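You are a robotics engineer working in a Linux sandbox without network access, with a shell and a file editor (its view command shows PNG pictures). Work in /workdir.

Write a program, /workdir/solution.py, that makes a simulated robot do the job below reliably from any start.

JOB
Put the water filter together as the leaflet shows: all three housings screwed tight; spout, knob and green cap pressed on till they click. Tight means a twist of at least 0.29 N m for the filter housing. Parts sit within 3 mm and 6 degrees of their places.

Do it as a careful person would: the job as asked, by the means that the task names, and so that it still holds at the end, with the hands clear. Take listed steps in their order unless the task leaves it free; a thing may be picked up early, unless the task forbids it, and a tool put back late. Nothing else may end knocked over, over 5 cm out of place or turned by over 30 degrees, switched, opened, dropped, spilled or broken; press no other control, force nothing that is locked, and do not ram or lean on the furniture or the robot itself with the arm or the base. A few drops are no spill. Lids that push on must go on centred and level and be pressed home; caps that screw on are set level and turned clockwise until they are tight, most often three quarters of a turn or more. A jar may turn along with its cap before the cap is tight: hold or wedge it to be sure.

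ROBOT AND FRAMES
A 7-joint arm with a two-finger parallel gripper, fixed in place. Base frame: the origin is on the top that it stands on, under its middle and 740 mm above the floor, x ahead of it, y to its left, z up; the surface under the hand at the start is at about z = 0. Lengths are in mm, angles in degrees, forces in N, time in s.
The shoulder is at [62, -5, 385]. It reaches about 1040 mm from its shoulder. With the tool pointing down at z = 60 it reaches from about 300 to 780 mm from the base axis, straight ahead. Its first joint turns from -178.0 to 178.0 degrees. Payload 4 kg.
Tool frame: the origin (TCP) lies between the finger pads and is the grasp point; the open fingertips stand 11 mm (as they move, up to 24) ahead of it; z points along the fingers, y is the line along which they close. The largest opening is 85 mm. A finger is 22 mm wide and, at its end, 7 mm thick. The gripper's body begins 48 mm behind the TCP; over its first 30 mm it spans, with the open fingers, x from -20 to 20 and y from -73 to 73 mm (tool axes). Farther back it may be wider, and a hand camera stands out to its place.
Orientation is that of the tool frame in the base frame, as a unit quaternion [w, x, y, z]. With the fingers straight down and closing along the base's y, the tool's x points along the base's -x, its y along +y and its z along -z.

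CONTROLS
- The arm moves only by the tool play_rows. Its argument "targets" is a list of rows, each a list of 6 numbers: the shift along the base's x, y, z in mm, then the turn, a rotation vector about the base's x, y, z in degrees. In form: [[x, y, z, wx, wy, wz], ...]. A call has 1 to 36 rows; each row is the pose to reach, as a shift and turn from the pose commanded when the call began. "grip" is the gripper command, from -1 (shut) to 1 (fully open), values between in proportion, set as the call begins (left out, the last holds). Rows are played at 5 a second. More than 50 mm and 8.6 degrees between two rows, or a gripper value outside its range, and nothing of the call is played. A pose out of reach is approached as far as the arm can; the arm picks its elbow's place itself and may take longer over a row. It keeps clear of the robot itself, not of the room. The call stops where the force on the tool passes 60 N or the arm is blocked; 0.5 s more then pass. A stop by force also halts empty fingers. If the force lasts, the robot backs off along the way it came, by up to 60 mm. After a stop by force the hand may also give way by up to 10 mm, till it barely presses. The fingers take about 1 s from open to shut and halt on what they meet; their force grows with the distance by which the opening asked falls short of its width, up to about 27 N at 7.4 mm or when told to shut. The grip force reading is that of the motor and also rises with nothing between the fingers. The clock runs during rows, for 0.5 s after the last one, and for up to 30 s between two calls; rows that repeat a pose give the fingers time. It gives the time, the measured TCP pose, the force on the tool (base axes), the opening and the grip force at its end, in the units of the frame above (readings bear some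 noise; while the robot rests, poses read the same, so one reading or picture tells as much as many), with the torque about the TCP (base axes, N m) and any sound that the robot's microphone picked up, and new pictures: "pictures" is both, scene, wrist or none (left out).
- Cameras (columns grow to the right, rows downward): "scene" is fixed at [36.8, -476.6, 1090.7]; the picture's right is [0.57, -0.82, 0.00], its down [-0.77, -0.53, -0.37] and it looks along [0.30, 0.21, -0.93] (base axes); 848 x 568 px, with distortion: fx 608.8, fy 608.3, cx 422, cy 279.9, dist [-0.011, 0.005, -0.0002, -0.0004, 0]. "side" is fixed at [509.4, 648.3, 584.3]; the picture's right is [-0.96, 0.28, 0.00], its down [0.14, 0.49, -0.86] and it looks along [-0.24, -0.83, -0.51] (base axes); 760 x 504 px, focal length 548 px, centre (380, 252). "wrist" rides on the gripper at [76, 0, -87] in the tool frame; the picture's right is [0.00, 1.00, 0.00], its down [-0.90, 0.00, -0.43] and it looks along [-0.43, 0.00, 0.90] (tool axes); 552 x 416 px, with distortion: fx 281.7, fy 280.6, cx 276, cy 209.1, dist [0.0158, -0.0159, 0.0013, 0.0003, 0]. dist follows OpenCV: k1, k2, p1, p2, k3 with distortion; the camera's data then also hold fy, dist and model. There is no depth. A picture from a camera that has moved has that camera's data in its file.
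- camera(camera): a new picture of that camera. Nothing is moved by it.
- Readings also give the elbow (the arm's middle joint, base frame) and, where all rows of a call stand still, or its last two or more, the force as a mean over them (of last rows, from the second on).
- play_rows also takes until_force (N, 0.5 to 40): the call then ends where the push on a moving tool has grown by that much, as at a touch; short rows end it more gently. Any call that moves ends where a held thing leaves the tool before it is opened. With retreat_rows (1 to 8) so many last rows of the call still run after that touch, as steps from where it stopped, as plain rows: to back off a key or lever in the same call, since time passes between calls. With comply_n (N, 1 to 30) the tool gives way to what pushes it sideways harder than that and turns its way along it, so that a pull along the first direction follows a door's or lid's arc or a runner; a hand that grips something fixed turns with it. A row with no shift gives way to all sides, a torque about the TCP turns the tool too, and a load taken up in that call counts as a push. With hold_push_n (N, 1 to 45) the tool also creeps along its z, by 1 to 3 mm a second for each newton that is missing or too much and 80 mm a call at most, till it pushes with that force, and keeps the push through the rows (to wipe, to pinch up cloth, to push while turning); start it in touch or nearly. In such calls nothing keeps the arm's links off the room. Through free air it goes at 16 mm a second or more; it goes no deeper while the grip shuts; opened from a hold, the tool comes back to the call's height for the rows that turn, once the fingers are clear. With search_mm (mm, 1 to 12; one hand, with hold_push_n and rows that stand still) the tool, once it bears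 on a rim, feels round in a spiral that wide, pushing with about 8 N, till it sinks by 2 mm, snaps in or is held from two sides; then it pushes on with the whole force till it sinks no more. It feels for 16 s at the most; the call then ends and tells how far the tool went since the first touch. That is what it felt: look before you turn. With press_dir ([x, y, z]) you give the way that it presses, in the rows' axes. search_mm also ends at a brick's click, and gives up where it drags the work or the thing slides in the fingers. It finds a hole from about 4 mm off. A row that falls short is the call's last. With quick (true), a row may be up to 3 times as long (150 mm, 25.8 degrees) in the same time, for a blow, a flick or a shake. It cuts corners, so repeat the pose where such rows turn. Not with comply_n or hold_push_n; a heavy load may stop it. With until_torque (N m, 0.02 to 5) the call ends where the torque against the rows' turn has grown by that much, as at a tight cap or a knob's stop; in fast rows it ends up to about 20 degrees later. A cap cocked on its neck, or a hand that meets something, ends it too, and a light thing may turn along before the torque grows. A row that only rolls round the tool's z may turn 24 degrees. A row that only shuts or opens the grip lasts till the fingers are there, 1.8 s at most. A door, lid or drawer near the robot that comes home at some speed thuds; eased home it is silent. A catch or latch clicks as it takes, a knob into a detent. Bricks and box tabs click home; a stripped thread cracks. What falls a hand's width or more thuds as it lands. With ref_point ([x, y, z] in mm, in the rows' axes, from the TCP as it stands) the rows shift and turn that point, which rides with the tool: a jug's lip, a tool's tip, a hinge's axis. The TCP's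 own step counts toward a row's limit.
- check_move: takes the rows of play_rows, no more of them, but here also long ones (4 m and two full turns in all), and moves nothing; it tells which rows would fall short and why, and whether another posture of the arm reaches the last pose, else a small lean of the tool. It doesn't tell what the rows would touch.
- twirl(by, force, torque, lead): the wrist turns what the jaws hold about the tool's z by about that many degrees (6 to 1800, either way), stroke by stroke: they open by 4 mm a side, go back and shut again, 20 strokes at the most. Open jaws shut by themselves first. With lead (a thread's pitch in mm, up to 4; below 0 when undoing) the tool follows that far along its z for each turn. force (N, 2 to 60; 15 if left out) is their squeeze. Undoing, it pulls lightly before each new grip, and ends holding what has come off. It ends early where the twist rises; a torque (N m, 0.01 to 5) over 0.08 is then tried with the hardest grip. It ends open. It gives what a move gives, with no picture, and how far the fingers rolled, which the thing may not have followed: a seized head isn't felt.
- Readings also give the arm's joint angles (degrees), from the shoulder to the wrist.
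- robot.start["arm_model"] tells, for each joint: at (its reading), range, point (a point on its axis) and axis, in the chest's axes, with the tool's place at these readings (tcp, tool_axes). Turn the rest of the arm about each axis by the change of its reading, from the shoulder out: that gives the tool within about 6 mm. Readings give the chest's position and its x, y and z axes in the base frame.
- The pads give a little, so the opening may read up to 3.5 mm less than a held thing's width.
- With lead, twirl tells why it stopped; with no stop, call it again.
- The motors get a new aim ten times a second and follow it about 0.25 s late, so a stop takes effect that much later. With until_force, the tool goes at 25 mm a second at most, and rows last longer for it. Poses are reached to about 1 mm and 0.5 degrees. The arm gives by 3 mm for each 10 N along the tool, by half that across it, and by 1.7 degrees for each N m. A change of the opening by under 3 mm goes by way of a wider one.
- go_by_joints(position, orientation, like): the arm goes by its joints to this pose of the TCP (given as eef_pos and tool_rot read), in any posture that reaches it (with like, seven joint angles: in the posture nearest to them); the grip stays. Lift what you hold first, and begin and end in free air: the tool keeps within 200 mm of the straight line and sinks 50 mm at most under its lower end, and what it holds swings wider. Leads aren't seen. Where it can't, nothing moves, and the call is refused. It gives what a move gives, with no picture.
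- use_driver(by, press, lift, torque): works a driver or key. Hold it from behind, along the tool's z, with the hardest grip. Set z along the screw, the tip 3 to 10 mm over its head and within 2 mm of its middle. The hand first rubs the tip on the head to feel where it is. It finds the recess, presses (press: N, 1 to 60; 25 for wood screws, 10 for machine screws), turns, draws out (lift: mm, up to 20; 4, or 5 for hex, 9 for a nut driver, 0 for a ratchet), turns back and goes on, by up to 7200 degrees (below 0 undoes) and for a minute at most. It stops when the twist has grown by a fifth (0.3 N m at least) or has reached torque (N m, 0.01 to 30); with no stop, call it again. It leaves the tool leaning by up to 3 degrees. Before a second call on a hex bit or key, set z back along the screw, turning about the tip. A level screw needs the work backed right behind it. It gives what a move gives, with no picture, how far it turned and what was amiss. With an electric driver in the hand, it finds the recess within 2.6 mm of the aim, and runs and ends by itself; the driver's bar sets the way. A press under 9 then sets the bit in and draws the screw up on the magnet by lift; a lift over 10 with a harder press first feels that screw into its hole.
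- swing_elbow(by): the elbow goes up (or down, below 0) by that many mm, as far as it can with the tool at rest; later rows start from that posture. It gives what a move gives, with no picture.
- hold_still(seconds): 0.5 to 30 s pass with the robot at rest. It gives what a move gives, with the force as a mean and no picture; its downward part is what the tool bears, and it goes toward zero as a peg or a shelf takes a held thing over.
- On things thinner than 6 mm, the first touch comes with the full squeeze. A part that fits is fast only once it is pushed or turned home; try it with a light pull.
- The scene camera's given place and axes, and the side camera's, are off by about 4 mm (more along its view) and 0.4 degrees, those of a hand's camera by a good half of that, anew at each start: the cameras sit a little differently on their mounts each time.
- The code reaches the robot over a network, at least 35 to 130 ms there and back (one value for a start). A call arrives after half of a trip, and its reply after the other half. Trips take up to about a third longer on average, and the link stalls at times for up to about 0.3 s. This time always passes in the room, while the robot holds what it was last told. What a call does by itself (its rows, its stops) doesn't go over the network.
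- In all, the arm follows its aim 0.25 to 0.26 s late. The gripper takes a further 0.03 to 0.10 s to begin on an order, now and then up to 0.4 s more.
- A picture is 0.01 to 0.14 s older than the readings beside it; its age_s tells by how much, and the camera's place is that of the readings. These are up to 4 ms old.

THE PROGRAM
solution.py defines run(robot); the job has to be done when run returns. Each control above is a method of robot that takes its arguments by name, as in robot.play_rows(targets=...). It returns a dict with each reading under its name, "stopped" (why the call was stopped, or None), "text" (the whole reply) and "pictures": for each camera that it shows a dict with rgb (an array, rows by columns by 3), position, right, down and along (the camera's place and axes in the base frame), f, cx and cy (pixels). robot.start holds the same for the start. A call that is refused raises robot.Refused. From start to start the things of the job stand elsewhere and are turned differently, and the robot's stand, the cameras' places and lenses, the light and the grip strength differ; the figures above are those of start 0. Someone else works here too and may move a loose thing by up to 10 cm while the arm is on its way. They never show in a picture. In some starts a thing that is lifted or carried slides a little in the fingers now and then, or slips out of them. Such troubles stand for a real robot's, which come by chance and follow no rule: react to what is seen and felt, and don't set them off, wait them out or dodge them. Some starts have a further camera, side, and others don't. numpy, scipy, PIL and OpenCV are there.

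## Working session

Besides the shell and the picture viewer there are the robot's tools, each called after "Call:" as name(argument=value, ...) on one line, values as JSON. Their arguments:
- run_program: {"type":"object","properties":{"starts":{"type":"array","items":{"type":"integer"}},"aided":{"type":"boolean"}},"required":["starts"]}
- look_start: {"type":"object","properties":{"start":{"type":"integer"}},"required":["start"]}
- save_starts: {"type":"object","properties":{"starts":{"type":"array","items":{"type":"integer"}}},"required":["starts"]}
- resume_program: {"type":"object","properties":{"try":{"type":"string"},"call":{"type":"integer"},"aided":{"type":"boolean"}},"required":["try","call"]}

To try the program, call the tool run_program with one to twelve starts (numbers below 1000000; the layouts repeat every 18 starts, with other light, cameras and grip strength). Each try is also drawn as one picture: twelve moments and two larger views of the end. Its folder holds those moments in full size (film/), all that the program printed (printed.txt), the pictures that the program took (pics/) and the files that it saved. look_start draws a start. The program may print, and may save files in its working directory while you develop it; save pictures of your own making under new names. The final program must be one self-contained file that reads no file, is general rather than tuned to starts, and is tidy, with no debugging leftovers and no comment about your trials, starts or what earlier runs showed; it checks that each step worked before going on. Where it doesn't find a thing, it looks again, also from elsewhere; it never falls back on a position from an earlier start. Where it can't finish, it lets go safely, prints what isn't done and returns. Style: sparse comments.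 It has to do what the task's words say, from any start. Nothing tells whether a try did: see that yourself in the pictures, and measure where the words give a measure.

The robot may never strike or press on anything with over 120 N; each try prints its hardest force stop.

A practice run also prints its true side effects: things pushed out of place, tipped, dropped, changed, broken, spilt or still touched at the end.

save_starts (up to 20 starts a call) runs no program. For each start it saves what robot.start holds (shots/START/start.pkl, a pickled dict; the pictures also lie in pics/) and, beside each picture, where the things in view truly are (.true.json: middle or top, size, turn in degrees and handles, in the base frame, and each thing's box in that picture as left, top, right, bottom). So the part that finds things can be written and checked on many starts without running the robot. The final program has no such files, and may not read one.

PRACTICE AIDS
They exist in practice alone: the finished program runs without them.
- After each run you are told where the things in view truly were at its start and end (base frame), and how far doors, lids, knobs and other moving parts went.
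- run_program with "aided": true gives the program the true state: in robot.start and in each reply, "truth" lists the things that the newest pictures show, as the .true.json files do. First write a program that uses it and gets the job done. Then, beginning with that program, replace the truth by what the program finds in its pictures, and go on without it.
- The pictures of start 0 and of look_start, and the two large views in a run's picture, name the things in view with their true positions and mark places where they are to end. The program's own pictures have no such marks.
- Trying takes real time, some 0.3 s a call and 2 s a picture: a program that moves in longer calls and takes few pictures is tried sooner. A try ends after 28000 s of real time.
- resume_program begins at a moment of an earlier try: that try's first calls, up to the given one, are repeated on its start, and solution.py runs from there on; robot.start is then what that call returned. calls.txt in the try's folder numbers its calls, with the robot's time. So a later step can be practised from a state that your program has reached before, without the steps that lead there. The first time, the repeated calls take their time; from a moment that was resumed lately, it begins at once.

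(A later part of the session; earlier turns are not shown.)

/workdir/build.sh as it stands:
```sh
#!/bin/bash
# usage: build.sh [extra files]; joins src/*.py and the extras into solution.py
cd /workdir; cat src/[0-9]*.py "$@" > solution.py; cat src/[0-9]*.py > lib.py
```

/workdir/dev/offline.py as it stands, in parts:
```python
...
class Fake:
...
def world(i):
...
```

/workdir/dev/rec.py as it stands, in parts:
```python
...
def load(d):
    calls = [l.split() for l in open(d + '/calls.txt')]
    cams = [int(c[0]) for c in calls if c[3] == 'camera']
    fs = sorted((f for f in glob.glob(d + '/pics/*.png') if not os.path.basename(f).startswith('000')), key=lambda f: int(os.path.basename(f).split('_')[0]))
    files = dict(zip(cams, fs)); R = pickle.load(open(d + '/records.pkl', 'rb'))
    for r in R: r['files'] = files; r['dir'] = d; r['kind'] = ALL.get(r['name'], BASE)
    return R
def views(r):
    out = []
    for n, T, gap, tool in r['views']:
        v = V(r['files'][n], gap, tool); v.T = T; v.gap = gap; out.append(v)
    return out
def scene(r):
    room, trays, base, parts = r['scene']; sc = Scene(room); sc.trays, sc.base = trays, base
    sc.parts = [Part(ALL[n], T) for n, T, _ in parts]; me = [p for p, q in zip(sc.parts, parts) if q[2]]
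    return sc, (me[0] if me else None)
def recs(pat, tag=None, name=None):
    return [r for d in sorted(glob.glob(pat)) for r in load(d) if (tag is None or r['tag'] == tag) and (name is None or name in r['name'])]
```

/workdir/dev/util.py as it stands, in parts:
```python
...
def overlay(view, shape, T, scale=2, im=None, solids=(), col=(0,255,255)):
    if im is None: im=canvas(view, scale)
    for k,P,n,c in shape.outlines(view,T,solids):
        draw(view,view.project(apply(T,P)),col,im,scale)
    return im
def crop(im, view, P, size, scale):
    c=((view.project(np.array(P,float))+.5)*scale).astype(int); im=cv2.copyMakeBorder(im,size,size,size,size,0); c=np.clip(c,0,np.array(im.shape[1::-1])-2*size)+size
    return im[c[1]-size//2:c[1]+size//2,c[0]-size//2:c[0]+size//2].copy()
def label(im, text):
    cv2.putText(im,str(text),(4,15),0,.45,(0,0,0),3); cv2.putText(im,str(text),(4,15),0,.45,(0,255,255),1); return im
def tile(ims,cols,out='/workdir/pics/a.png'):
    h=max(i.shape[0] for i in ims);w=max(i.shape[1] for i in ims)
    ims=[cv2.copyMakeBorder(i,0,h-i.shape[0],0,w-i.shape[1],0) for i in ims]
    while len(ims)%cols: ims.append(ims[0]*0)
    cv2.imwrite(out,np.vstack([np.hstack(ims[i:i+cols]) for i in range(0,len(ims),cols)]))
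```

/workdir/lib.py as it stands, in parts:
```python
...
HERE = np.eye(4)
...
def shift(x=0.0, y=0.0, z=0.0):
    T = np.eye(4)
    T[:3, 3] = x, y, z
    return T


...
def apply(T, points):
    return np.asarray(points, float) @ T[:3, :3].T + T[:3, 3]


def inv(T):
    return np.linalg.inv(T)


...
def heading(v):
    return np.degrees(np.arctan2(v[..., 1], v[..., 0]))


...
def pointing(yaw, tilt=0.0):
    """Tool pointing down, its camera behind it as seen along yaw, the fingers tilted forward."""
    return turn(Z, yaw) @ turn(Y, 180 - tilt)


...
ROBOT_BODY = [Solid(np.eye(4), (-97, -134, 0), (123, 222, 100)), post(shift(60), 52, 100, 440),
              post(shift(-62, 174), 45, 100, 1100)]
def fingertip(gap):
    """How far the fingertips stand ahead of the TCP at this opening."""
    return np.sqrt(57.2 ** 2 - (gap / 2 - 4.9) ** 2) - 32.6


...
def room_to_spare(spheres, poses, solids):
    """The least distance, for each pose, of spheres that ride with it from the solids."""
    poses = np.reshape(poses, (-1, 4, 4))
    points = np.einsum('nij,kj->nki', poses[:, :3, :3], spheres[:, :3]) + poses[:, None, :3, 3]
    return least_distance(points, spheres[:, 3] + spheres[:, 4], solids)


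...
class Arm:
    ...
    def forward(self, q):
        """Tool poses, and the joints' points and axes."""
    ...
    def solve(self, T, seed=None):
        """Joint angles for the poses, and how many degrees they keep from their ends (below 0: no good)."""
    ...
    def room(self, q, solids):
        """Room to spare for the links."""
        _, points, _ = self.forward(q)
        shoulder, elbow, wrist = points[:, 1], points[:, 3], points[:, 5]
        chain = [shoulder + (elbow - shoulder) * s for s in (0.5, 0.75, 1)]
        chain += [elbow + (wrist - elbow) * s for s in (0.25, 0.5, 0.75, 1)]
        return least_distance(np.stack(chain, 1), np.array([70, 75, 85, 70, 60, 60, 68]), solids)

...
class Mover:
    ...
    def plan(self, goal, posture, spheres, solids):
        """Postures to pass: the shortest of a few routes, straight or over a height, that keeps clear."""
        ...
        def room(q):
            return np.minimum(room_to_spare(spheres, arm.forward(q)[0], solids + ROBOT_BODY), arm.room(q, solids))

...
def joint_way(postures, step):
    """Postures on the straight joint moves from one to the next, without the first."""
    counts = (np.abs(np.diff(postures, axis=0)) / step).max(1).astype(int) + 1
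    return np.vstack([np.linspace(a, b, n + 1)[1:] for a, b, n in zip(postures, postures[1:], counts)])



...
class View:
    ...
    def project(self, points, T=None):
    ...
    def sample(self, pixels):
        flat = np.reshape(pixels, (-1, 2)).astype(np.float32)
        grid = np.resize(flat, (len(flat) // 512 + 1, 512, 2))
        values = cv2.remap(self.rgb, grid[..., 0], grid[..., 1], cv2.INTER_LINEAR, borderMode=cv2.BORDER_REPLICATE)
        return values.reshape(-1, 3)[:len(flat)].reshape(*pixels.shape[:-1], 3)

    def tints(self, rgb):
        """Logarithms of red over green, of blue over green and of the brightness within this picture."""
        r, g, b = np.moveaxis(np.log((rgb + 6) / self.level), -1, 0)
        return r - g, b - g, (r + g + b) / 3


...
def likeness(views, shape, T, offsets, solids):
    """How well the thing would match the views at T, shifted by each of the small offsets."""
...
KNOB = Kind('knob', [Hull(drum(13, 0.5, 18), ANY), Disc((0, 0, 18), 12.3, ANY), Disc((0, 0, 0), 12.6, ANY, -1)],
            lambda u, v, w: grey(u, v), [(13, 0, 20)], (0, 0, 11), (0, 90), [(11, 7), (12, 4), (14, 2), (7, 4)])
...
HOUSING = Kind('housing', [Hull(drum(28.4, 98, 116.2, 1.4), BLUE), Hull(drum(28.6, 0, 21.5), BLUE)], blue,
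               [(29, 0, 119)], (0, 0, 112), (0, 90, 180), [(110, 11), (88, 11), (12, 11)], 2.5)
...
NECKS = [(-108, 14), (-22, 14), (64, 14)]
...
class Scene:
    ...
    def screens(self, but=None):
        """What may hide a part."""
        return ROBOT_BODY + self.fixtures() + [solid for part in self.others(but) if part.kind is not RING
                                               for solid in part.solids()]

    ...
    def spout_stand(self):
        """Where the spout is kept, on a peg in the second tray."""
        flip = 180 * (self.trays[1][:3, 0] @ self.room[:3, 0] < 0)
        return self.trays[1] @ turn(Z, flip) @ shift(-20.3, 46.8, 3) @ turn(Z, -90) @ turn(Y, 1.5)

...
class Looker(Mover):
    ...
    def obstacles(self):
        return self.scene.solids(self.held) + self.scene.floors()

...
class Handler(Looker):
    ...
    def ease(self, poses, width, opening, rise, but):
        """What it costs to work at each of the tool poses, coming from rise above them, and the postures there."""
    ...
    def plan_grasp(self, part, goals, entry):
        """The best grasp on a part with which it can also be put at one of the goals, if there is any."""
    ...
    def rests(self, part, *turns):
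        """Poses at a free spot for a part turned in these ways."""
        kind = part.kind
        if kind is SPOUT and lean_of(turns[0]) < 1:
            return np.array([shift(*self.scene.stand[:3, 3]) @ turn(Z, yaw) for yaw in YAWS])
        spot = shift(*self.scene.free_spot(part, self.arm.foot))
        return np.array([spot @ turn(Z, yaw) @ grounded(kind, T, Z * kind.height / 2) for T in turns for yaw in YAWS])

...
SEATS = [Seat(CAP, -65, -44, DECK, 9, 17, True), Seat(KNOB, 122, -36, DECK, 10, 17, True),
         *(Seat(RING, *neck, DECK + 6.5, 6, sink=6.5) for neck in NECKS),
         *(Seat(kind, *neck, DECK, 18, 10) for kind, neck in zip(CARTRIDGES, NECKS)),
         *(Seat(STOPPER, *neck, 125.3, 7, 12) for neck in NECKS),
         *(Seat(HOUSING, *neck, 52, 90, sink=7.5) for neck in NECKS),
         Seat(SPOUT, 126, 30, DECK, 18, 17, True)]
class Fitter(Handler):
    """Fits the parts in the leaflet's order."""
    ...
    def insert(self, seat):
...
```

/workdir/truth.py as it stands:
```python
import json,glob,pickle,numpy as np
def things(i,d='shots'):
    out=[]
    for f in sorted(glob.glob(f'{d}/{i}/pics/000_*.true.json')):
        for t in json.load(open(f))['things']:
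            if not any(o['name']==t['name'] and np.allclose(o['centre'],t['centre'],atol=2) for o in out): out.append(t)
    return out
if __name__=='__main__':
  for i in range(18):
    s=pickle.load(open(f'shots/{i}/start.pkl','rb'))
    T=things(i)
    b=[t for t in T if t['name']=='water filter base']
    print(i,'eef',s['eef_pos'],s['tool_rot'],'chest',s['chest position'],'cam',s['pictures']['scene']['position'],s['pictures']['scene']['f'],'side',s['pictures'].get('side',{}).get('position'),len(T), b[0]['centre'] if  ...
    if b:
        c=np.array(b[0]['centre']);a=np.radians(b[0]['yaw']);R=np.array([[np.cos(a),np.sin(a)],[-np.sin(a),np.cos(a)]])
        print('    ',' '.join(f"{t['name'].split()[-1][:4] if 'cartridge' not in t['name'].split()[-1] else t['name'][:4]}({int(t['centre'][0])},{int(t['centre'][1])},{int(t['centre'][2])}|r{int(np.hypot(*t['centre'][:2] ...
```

```bash
cd /workdir && ls runs/019_start1808; python3 - <<'EOF'
import pickle
s=pickle.load(open('shots/8/start.pkl','rb')); print(s['arm_model'])
EOF
```

```text
calls.txt
film
film.png
log.txt
pics
printed.txt
records.pkl
solution.py
{'at': [-53.73, 27.8, 3.24, 86.3, -1.66, 65.94, -122.71], 'range': [[-175.0, 175.0], [-126.0, 126.0], [-175.0, 175.0], [2.0, 145.0], [-175.0, 175.0], [-117.0, 117.0], [-175.0, 175.0]], 'point': [[60.0, 0.0, -128.3], [55.7, -3.2, 0.0], [108.6, -86.1, 186.1], [171.9, -161.6, 372.1], [280.1, -318.3, 287.0], [332.6, -399.5, 243.8], [332.7, -399.5, 76.3]], 'axis': [[0.0, 0.0, 1.0], [0.8063, 0.5915, 0.0], [-0.2759, 0.376, -0.8846], [0.8346, 0.5503, -0.0263], [-0.4937, 0.7682, 0.4076], [0.8413, 0.5406, 0.0], [-0.0001, 0.0, 1.0]], 'slides': [False, False, False, False, False, False, False], 'tcp': [332.7, -399.5, -65.7], 'tool_axes': [[-1.0, -0.0003, -0.0001], [-0.0003, 1.0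, 0.0], [0.0001, 0.0, -1.0]]}
```

```bash
cd /workdir && sed -n 338,352p runs/019_start1809/calls.txt; cat > dev/t_twirl.py <<'EOF'

def run(robot):
    def show(tag, r): print(tag, r['stopped'], r.get('fingers rolled'), r['joint angles'], r['eef_pos'], r['finger_gap'], r['elbow'], r['clock'])
    show('start', robot.start)
    r = robot.twirl(by=720, force=25, torque=0.4, lead=3); show('tw', r); print(r['text'])
    r = robot.twirl(by=720, force=25, torque=0.4, lead=3); show('tw', r); print(r['text'])
    r = robot.play_rows(targets=[[0,0,0,0,0,20*k] for k in range(1,6)], grip=0.7, pictures='none'); show('back', r)
    r = robot.twirl(by=720, force=25, torque=0.4, lead=3); show('tw', r); print(r['text'])
EOF
./build.sh dev/t_twirl.py
```

```text
338 789.0 s play_rows
339 791.6 s play_rows
340 793.8 s play_rows
341 795.1 s play_rows
342 795.9 s play_rows
343 798.4 s play_rows
344 801.0 s play_rows
345 803.5 s play_rows
346 877.6 s twirl
347 879.0 s twirl
348 879.9 s twirl
349 880.8 s twirl
350 881.9 s play_rows
351 883.8 s play_rows
352 884.5 s play_rows
```

Call:
resume_program(try="019_start1809", call=345)

```text
start 1809: the program ran to its end; ended at 882 s after 4 calls; force stops 0; side effects: wf housing1 is still touched; picture: runs/020_start1809/film.png
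truly, at the start (base frame, mm): water filter base middle [310.0, -31.0, 29.0], turned 58.0 degrees; sealing ring middle [219.0, 376.0, 14.0], turned -90.0 degrees; sediment cartridge middle [596.0, 335.0, 46.0], turned -51.0 degrees; cartridge stopper middle [382.0, 186.0, 12.0], turned -18.0 degrees; sealing ring middle [219.0, 295.0, 14.0], turned -90.0 degrees; carbon cartridge middle [368.0, 339.0, 50.0], turned -13.0 degrees; cartridge stopper middle [445.0, 204.0, 12.0], turned -57.0 degrees; sealing ring middle [219.0, 214.0, 14.0], turned -90.0 degrees; mineral cartridge middle [294.0, 326.0, 50.0], turned 98.0 degrees; cartridge stopper middle [443.0, 372.0, 12.0], turned 94.0 degrees; filter housing middle [422.0, -277.0, 64.0], turned -102.0 degrees; filter housing middle [214.0, -297.0, 64.0], turned 57.0 degrees; filter housing middle [358.0, -373.0, 64.0], turned 94.0 degrees; filter spout middle [300.0, -330.0, 74.0], turned -90.0 degrees; flow knob middle [247.0, -373.0, 14.0], turned -139.0 degrees; vent cap middle [74.0, -254.0, 7.0], turned -47.0 degrees
truly, at the end (base frame, mm): water filter base middle [310.0, -30.0, 29.0], turned 58.0 degrees; sealing ring middle [249.0, -120.0, 42.0], turned -37.0 degrees; sediment cartridge middle [249.0, -120.0, 86.0], turned 139.0 degrees; cartridge stopper middle [296.0, -47.0, 133.0], turned -119.0 degrees; sealing ring middle [294.0, -47.0, 42.0], turned -151.0 degrees; carbon cartridge middle [296.0, -47.0, 86.0], turned 5.0 degrees; cartridge stopper middle [341.0, 26.0, 133.0], turned -59.0 degrees; sealing ring middle [339.0, 27.0, 42.0], turned -171.0 degrees; mineral cartridge middle [340.0, 27.0, 86.0], turned 106.0 degrees; cartridge stopper middle [250.0, -119.0, 133.0], turned -78.0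 degrees; filter housing middle [250.0, -120.0, 110.0], turned -13.0 degrees; filter housing middle [214.0, -297.0, 64.0], turned 57.0 degrees; filter housing middle [358.0, -373.0, 64.0], turned 94.0 degrees; filter spout middle [300.0, -330.0, 74.0], turned -90.0 degrees; flow knob middle [412.0, 50.0, 51.0], turned -130.0 degrees; vent cap middle [321.0, -114.0, 47.0], turned 8.0 degrees
start None None [-33.7, 19.1, -1.2, 144.9, 1.2, 16.0, -0.3] [249.2, -119.4, 170.6] 70.3 [174.0, -79.8, 780.6] 805.2
tw None 172.0 [3.7, 23.8, 47.4, 146.1, -46.2, 24.3, -116.7] [250.1, -120.5, 170.0] 71.3 [235.9, 4.5, 769.0] 878.2
clock: 878.2
eef_pos: [250.1, -120.5, 170.0]
tool_rot: [0.0, 0.187, 0.982, 0.0]
ft_force: [0.1, -0.3, -1.1]
mean force: [0.0, 0.08, 0.1]
torque: [0.04, -0.05, 0.0]
finger_gap: 71.3
grasp_force: 0.1
joint angles: [3.7, 23.8, 47.4, 146.1, -46.2, 24.3, -116.7]
elbow: [235.9, 4.5, 769.0]
chest position: [-0.0, -0.0, 384.7]
chest axes: [[1.0, 0.0, 0.0], [0.0, 1.0, 0.0], [0.0, 0.0, 1.0]]
fingers rolled: 172.0
strokes: 7
tw the wrist has no room to roll 0.0 [3.7, 23.7, 47.5, 146.1, -46.1, 24.3, -116.8] [250.1, -120.5, 170.2] 57.2 [235.9, 4.5, 769.0] 879.6
clock: 879.6
eef_pos: [250.1, -120.5, 170.2]
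tool_rot: [0.0, 0.187, 0.982, 0.0]
ft_force: [-0.3, 0.6, 0.7]
torque: [0.03, -0.02, 0.03]
finger_gap: 57.2
grasp_force: 39.5
joint angles: [3.7, 23.7, 47.5, 146.1, -46.1, 24.3, -116.8]
elbow: [235.9, 4.5, 769.0]
chest position: [-0.0, -0.0, 384.7]
chest axes: [[1.0, 0.0, 0.0], [0.0, 1.0, 0.0], [0.0, 0.0, 1.0]]
fingers rolled: 0.0
strokes: 0
stopped: the wrist has no room to roll
back None None [3.7, 23.7, 47.5, 146.1, -46.1, 24.3, -116.8] [250.1, -120.5, 170.1] 72.5 [235.9, 4.5, 769.0] 880.9
tw the wrist has no room to roll 0.0 [3.8, 23.7, 47.6, 146.0, -46.0, 24.4, -116.9] [250.2, -120.5, 170.3] 57.1 [235.9, 4.5, 769.0] 882.4
clock: 882.4
eef_pos: [250.2, -120.5, 170.3]
tool_rot: [0.0, 0.187, 0.982, 0.0]
ft_force: [0.2, -0.2, 0.5]
torque: [-0.04, -0.01, 0.0]
finger_gap: 57.1
grasp_force: 40.4
joint angles: [3.8, 23.7, 47.6, 146.0, -46.0, 24.4, -116.9]
elbow: [235.9, 4.5, 769.0]
chest position: [-0.0, -0.0, 384.7]
chest axes: [[1.0, 0.0, 0.0], [0.0, 1.0, 0.0], [0.0, 0.0, 1.0]]
fingers rolled: 0.0
strokes: 0
stopped: the wrist has no room to roll
```

```bash
cd /workdir && cat > /tmp/n.py <<'EOF'
import sys; sys.path.insert(0,'/workdir')
from dev.offline import *
for i in range(18):
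    m = world(i); b = m.scene.base; out=[]
    for neck in NECKS:
        p = apply(b, (*neck, 0))
        T = shift(*p) @ shift(z=52-7.5+110) @ pointing(0) @ shift(z=11 - fingertip(HOUSING.width))
        q, spare = m.arm.solve(T)
        out.append('%4.0f q4 %5.1f' % (np.linalg.norm((p - m.arm.foot)[:2]), q[0,3]))
    loc = inv(m.scene.room) @ b
    print(i, np.round(b[:2,3]), round(float(heading(b[:3,0]))), out, np.round(m.arm.foot), m.arm.high[3]+1.5, np.round(m.scene.room[:2,3]), round(float(heading(m.scene.room[:3,0]))), np.round(loc[:2,3]), round(m.arm.hand), round(m.arm.upper), round(m.arm.fore))
EOF
python3 /tmp/n.py
```

```text
0 [ 318. -219.] -87 [' 288 q4 134.5', ' 334 q4 126.3', ' 394 q4 115.3'] [ 60.   0. 385.] 145.0 [219. 145.] 0 [  99. -364.] 310 421 314
1 [ 354. -122.] -95 [' 317 q4 129.3', ' 326 q4 127.8', ' 355 q4 122.5'] [ 60.   0. 385.] 145.0 [219. 195.] 0 [ 135. -317.] 310 421 314
2 [313. 132.] -95 [' 364 q4 120.8', ' 309 q4 130.8', ' 269 q4 137.7'] [ 60.   0. 385.] 145.0 [219. 495.] 0 [  94. -363.] 310 421 314
3 [ 303. -101.] -137 [' 333 q4 126.5', ' 285 q4 135.0', ' 257 q4 139.8'] [ 60.   0. 385.] 145.0 [505. 195.] -45 [  66. -352.] 310 421 314
4 [ 308. -139.] -86 [' 256 q4 140.0', ' 285 q4 135.1', ' 334 q4 126.4'] [ 60.  -0. 385.] 145.0 [219. 195.] 0 [  89. -334.] 310 421 314
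5 [351.  31.] -91 [' 336 q4 125.9', ' 309 q4 130.7', ' 305 q4 131.4'] [ 60.   0. 385.] 145.0 [219. 395.] 0 [ 132. -364.] 310 421 314
6 [288. 265.] 90 [' 265 q4 138.4', ' 323 q4 128.2', ' 392 q4 115.6'] [ 60.   0. 385.] 145.0 [219. 595.] 0 [  68. -330.] 310 421 314
7 [ 336. -195.] 97 [' 410 q4 112.1', ' 344 q4 124.5', ' 288 q4 134.5'] [ 60.   0. 385.] 145.0 [219. 145.] 0 [ 117. -340.] 310 421 314
8 [300. -80.] 96 [' 304 q4 131.7', ' 251 q4 140.8', ' 221 q4 146.1'] [ 60.   0. 385.] 145.0 [219. 245.] 0 [  81. -325.] 310 421 314
9 [318. -36.] 58 [' 224 q4 145.5', ' 239 q4 142.9', ' 281 q4 135.7'] [ 60.   0. 385.] 145.0 [219. 295.] 0 [  99. -331.] 310 421 314
10 [ 328. -159.] -101 [' 307 q4 131.1', ' 318 q4 129.1', ' 351 q4 123.3'] [ 60.   0. 385.] 145.0 [219. 195.] 0 [ 109. -354.] 310 421 314
11 [ 322. -187.] -90 [' 287 q4 134.7', ' 321 q4 128.6', ' 373 q4 119.3'] [ 60.  -0. 385.] 145.0 [219. 145.] 0 [ 102. -332.] 310 421 314
12 [ 352. -124.] -92 [' 310 q4 130.7', ' 323 q4 128.3', ' 357 q4 122.2'] [ 60.   0. 385.] 145.0 [219. 195.] 0 [ 133. -319.] 310 421 314
13 [ 311. -110.] -130 [' 333 q4 126.5', ' 294 q4 133.4', ' 277 q4 136.4'] [ 60.  -0. 385.] 145.0 [505. 195.] -45 [  78. -353.] 310 421 315
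14 [340. 352.] 90 [' 361 q4 121.4', ' 424 q4 109.5', ' 494 q4  95.3'] [ 60.   0. 385.] 145.0 [219. 695.] 0 [ 122. -343.] 310 421 314
15 [316. 384.] -91 [' 562 q4  79.7', ' 487 q4  96.6', ' 418 q4 110.8'] [ 60.  -0. 385.] 145.0 [219. 695.] 0 [  97. -311.] 310 421 314
16 [502.  19.] -142 [' 541 q4  84.7', ' 468 q4 100.6', ' 401 q4 113.9'] [ 60.   0. 385.] 145.0 [646. 336.] -45 [ 122. -326.] 310 421 314
17 [ 273. -108.] -79 [' 206 q4 148.6', ' 237 q4 143.2', ' 292 q4 133.8'] [ 60.  -0. 385.] 145.0 [169. 245.] 0 [ 104. -353.] 310 421 314
```

```bash
cd /workdir && cat dev/data.py | head -40; cat > dev/noway.py <<'EOF'
from dev.rec import *
from dev.offline import Fake
def fitter(r, i):
    m = Fitter(Fake(i)); sc, part = scene(r); m.scene = sc; sc.stand = sc.spout_stand()
    m.aim = m.pose = r['views'][-1][3]; m.joints = m.arm.solve(m.aim)[0][0]
    return m, sc, part
def probe(m, goal, posture):
    solids, spheres = m.obstacles(), m.spheres(); arm = m.arm
    begin = arm.solve(m.aim, m.joints)[0][0]
    print('begin', np.round(begin), 'goal', np.round(posture), np.round(m.aim[:3,3]), np.round(goal[:3,3]))
    way = joint_way(np.array([begin, posture]), 10)
    print(np.round(room_to_spare(spheres, arm.forward(way)[0], solids + ROBOT_BODY)), np.round(arm.room(way, solids)))
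    try: print(np.round(m.plan(goal, posture, spheres, solids)))
    except NoWay: print('NOWAY')
if __name__ == '__main__':
  for pat, i, name, k in (('runs/019_start1811', 11, 'spout', 1), ('runs/019_start1809', 9, 'sediment', 0)):
    r = recs(pat, 'hover', name)[k]; m, sc, part = fitter(r, i); part.T = r['T']
    seat = [s for s in SEATS if s.kind is part.kind][0]
    goals = m.rests(part, HERE) if name == 'spout' else seat.goals(sc.base)
    g = m.plan_grasp(part, goals, 15 if name == 'spout' else seat.entry); print(g.cost, np.round(g.posture))
    m.aim = shift(z=45) @ g.T; m.joints = m.arm.solve(m.aim, g.posture)[0][0]; m.held, m.hold, m.gap = part, g.hold, part.kind.width
    poses = goals @ inv(m.hold); slack, height = (12, 38) if name == 'spout' else (0, 38)
    cost, postures = m.ease(shift(z=slack) @ poses, part.kind.width, part.kind.width + 8, height - slack, part)
    print(np.round(cost))
    for k in cost.argsort()[:3]:
        T = shift(z=height) @ poses[k]; probe(m, T, m.arm.solve(T, postures[k])[0][0])
EOF
python3 -m dev.noway
```

```text
from dev.util import *
from truth import things
import pickle, os
def runs(pat='runs/01[01]_start*'):
    out = []
    for d in sorted(glob.glob(pat), key=lambda d: int(d.split('start')[1])):
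        s = int(d.split('start')[1]); T = things(s % 18)
        log = json.load(open(d + '/log.json'))
        fs = [f for f in sorted(glob.glob(d + '/pics/*.png')) if not os.path.basename(f).startswith('000')]
        R = [t for t in T if t['name'] == 'sealing ring']
        F = shift(*np.mean([t['centre'][:2] for t in R], 0)) @ turn(Z, R[0]['yaw'] + 90)
        out.append(dict(dir=d, start=s, things=T, F=F, log=log, files=fs))
    return out
def key(t):
    return [k for k in ('vent', 'knob', 'stopper', 'sediment', 'carbon', 'mineral', 'housing', 'spout', 'ring', 'base') if k in t['name']][0]
def calibrated(pat='runs/01[01]_start*'):
    """runs with views (mount-corrected), base pose"""
    R = runs(pat)
    for r in R:
        t = [t for t in r['things'] if key(t) == 'base'][0]
        B0 = shift(*t['centre'][:2]) @ turn(Z, t['yaw']) @ shift(y=-9.5)
        r['views'] = [V(f, 85) for f in r['files']]
        for v, l in zip(r['views'], r['log']): v.tag = l['tag']
        f = Fit([v for v in r['views'] if v.tag != 'scene'], BASE, B0, (10, 10, 0, 0, 0, 5, 2, 2, 2, .3, .3, .3))
        r['B'], r['mount'], r['fit'] = f.T, f.mount, f
        for v in r['views']:
            if v.tag != 'scene': v.T = v.T @ f.mount
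    return R
def tpose(t):
    return shift(*t['centre'][:2], t['foot_top_z'][0]) @ turn(Z, t['yaw'])
np.set_printoptions(suppress=True, linewidth=200)
KINDS = dict(housing=HOUSING, mineral=MINERAL, carbon=CARBON, stopper=STOPPER, vent=CAP, ring=RING, spout=SPOUT, sediment=SEDIMENT, knob=KNOB)
def dd(A, B):
    D = inv(A) @ B; return np.round([*D[:2, 3], heading(D[:3, 0])], 1)
115.90604726186066 [-84.  82.  -9.  44. -14.  87. -33.]
[   64.    67.    71.    72.    68.    59.    55.    54.    55.    56.    56.    56.    56.    56.    60.    86. 10284. 10284. 10284. 10284. 10284. 10283. 10483. 10716. 10731. 10285. 10283.    70.
    83.    58.    55.    54.    54.    54.    57.    81.]
begin [-84.  77.  -9.  47. -14.  89. -34.] goal [  -1.   72.   52.  105.   13.   19. -107.] [ 258. -485.   75.] [ 314. -462.  112.]
[-12. -56. -56. -56. -56. -56. -49. -10.  31.] [60. 60. 60. 60. 60. 60. 60. 60. 60.]
NOWAY
begin [-84.  77.  -9.  47. -14.  89. -34.] goal [ -11.   67.   37.   96.   31.   37. -126.] [ 258. -485.   75.] [ 316. -464.  112.]
[ -8. -27. -50. -56. -55. -56. -40. -19.   3.  31.] [60. 60. 60. 60. 60. 60. 60. 60. 60. 60.]
[[ -84.   77.   -9.   47.  -14.   89.  -34.]
 [ -48.   22.    0.   88.    0.   70.  -68.]
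 [ -11.   67.   37.   96.   31.   37. -126.]]
begin [-84.  77.  -9.  47. -14.  89. -34.] goal [ -19.   67.   27.   85.   33.   52. -131.] [ 258. -485.   75.] [ 318. -466.  112.]
[  1. -12. -30. -41. -45. -40. -29. -12.   6.  31.] [60. 60. 60. 60. 60. 60. 60. 60. 60. 59.]
[[ -84.   77.   -9.   47.  -14.   89.  -34.]
 [ -52.   22.    0.   88.    0.   70.  -72.]
 [ -19.   67.   27.   85.   33.   52. -131.]]
40.00638180170598 [37. 66.  4. 57.  4. 61. 63.]
[10046. 10044. 10041.    39.    37.    35.    34.    33.    32.    32.    33.    33.    34.    36.    38. 10040. 10042. 10045. 10047. 10050. 10053. 10055. 10058. 10060. 10061. 10063. 10074. 10095.
 10073. 10064. 10063. 10060. 10058. 10055. 10052. 10049.]
begin [37. 62.  4. 56.  4. 65. 63.] goal [-32.  24.   0. 138.   0.  25.   1.] [596. 337. 128.] [ 251. -120.  161.]
[ 13. -44. -28. -27.   5.  43.  23.  13.  17.] [20.  9. -1.  5. 17. 36. 60. 60. 60.]
NOWAY
begin [37. 62.  4. 56.  4. 65. 63.] goal [-35.  24.  -2. 139.  -1.  25.  -7.] [596. 337. 128.] [ 251. -120.  161.]
[ 13. -46. -27. -31.   2.  43.  23.  13.  17.] [19.  8. -2.  4. 17. 38. 60. 60. 60.]
NOWAY
begin [37. 62.  4. 56.  4. 65. 63.] goal [-29.  24.   2. 139.   1.  25.   8.] [596. 337. 128.] [ 252. -120.  161.]
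[ 14. -41. -28. -23.   5.  42.  23.  13.  17.] [22. 10.  1.  5. 16. 35. 60. 60. 60.]
[[ 37.  62.   4.  56.   4.  65.  63.]
 [ 37.  30.   0. 112.   0.  38.  65.]
 [-29.  30.   0. 112.   0.  38.   9.]
 [-29.  18.   2. 136.   1.  33.   8.]
 [-29.  24.   2. 139.   1.  25.   8.]]
```

View /workdir/runs/019_start1808/film.png

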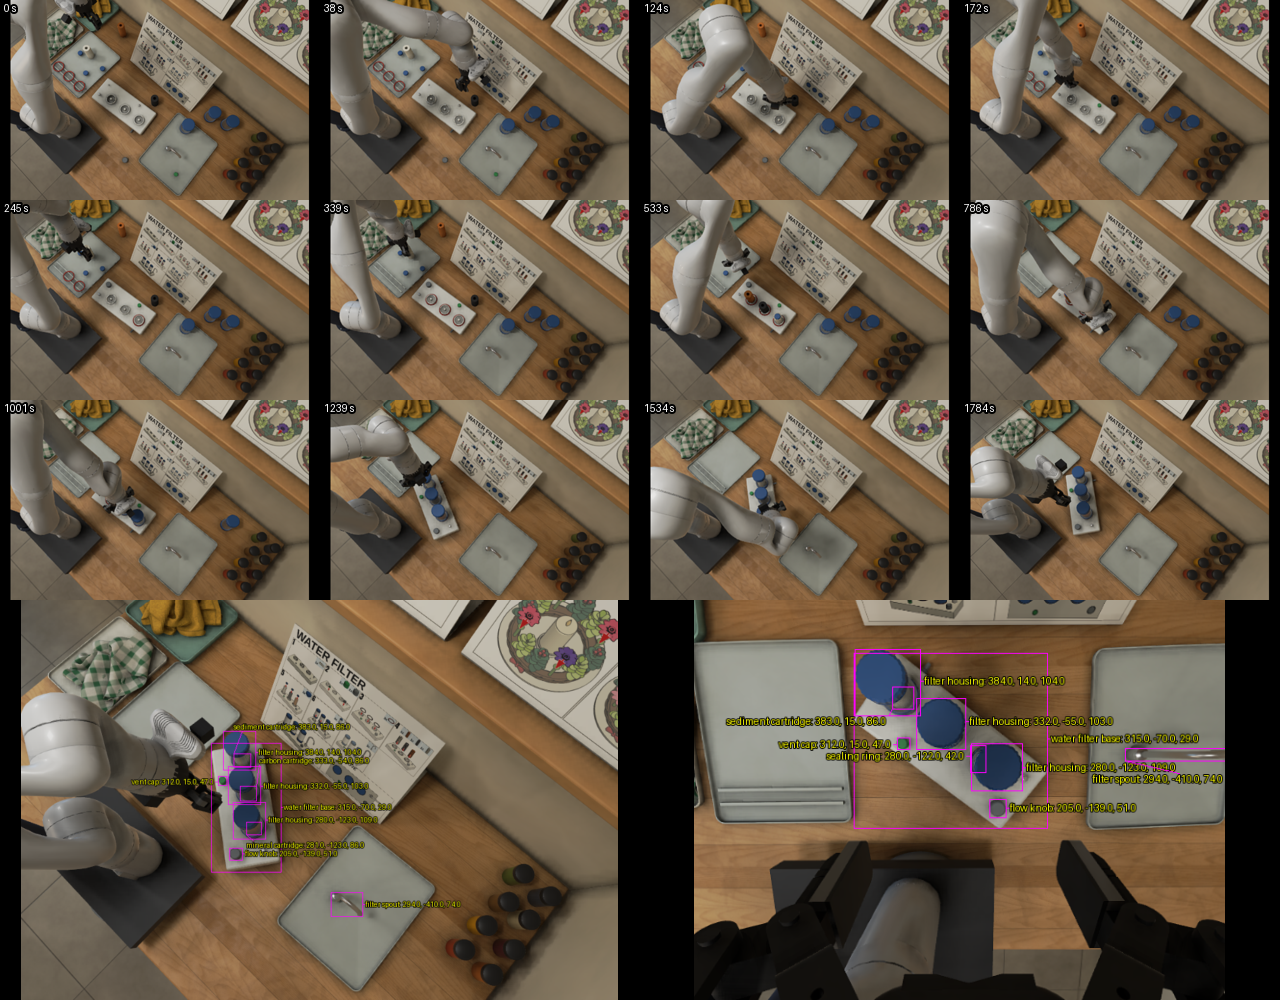

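```bash
cd /workdir && grep -n "SLID" runs/019_start1809/log.txt | tail -1; grep -n "SLID" runs/019_start1808/log.txt | tail -1; cat > /tmp/k.py <<'EOF'
import sys; sys.path.insert(0,'/workdir')
from dev.rec import *
ims=[]
for r in recs('runs/019_*', 'inspect', 'knob'):
    sc, part = scene(r); vs = views(r); out=[]
    for v in vs:
        if '1809' in r['dir'] or '1802' in r['dir']: ims.append(label(crop(overlay(v, KNOB, r['T'], 3), v, apply(r['T'], Z*9), 200, 3), r['dir'][-4:]))
        u, b, w = v.tints(v.sample(v.project(apply(r['T'], np.array([[0,0,18.]])))))
        out.append('like %.2f u %.2f v %.2f w %.2f' % (likeness([v], KNOB, r['T'], np.zeros((1,3)), sc.screens(part))[0], u[0], b[0], w[0]))
    print(r['dir'][-4:], '%.2f' % r['score'], out)
tile(ims, 5)
EOF
python3 /tmp/k.py
```

```text
136:   375 944.0 SLID [-57.8  33.7   6.3] gap 58.5 F [  0.3   0.4 -21.8] 
139:   393 1230.2 SLID [-43.1  26.3   1.8] gap 57.7 F [ -1.2   0.1 -23.7] 
1802 0.68 ['like 0.68 u -0.07 v 0.09 w 0.01', 'like 0.76 u -0.06 v 0.10 w 0.08']
1804 0.87 ['like 0.82 u 0.01 v -0.03 w 0.02', 'like 0.61 u 0.01 v -0.05 w -0.14']
1806 0.74 ['like 0.82 u -0.03 v 0.06 w -0.07', 'like 0.80 u -0.03 v 0.06 w -0.27']
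1808 0.76 ['like 0.82 u 0.03 v 0.01 w -0.63', 'like 0.74 u 0.02 v 0.03 w -0.29']
1809 0.65 ['like 0.56 u -0.01 v 0.06 w -0.24', 'like 0.64 u -0.00 v 0.05 w -0.29']
1809 0.72 ['like 0.75 u -0.01 v 0.06 w -0.11', 'like 0.73 u -0.02 v 0.07 w 0.03']
1809 0.70 ['like 0.76 u -0.01 v 0.08 w -0.07', 'like 0.55 u -0.00 v 0.06 w -0.24']
1810 0.87 ['like 0.82 u -0.01 v 0.01 w -0.51', 'like 0.73 u -0.01 v 0.04 w 0.00']
1811 0.81 ['like 0.82 u -0.07 v 0.07 w -0.06', 'like 0.82 u -0.06 v 0.03 w -0.44']
1812 0.76 ['like 0.75 u -0.04 v 0.09 w -0.24', 'like 0.79 u -0.04 v 0.08 w -0.16']
```

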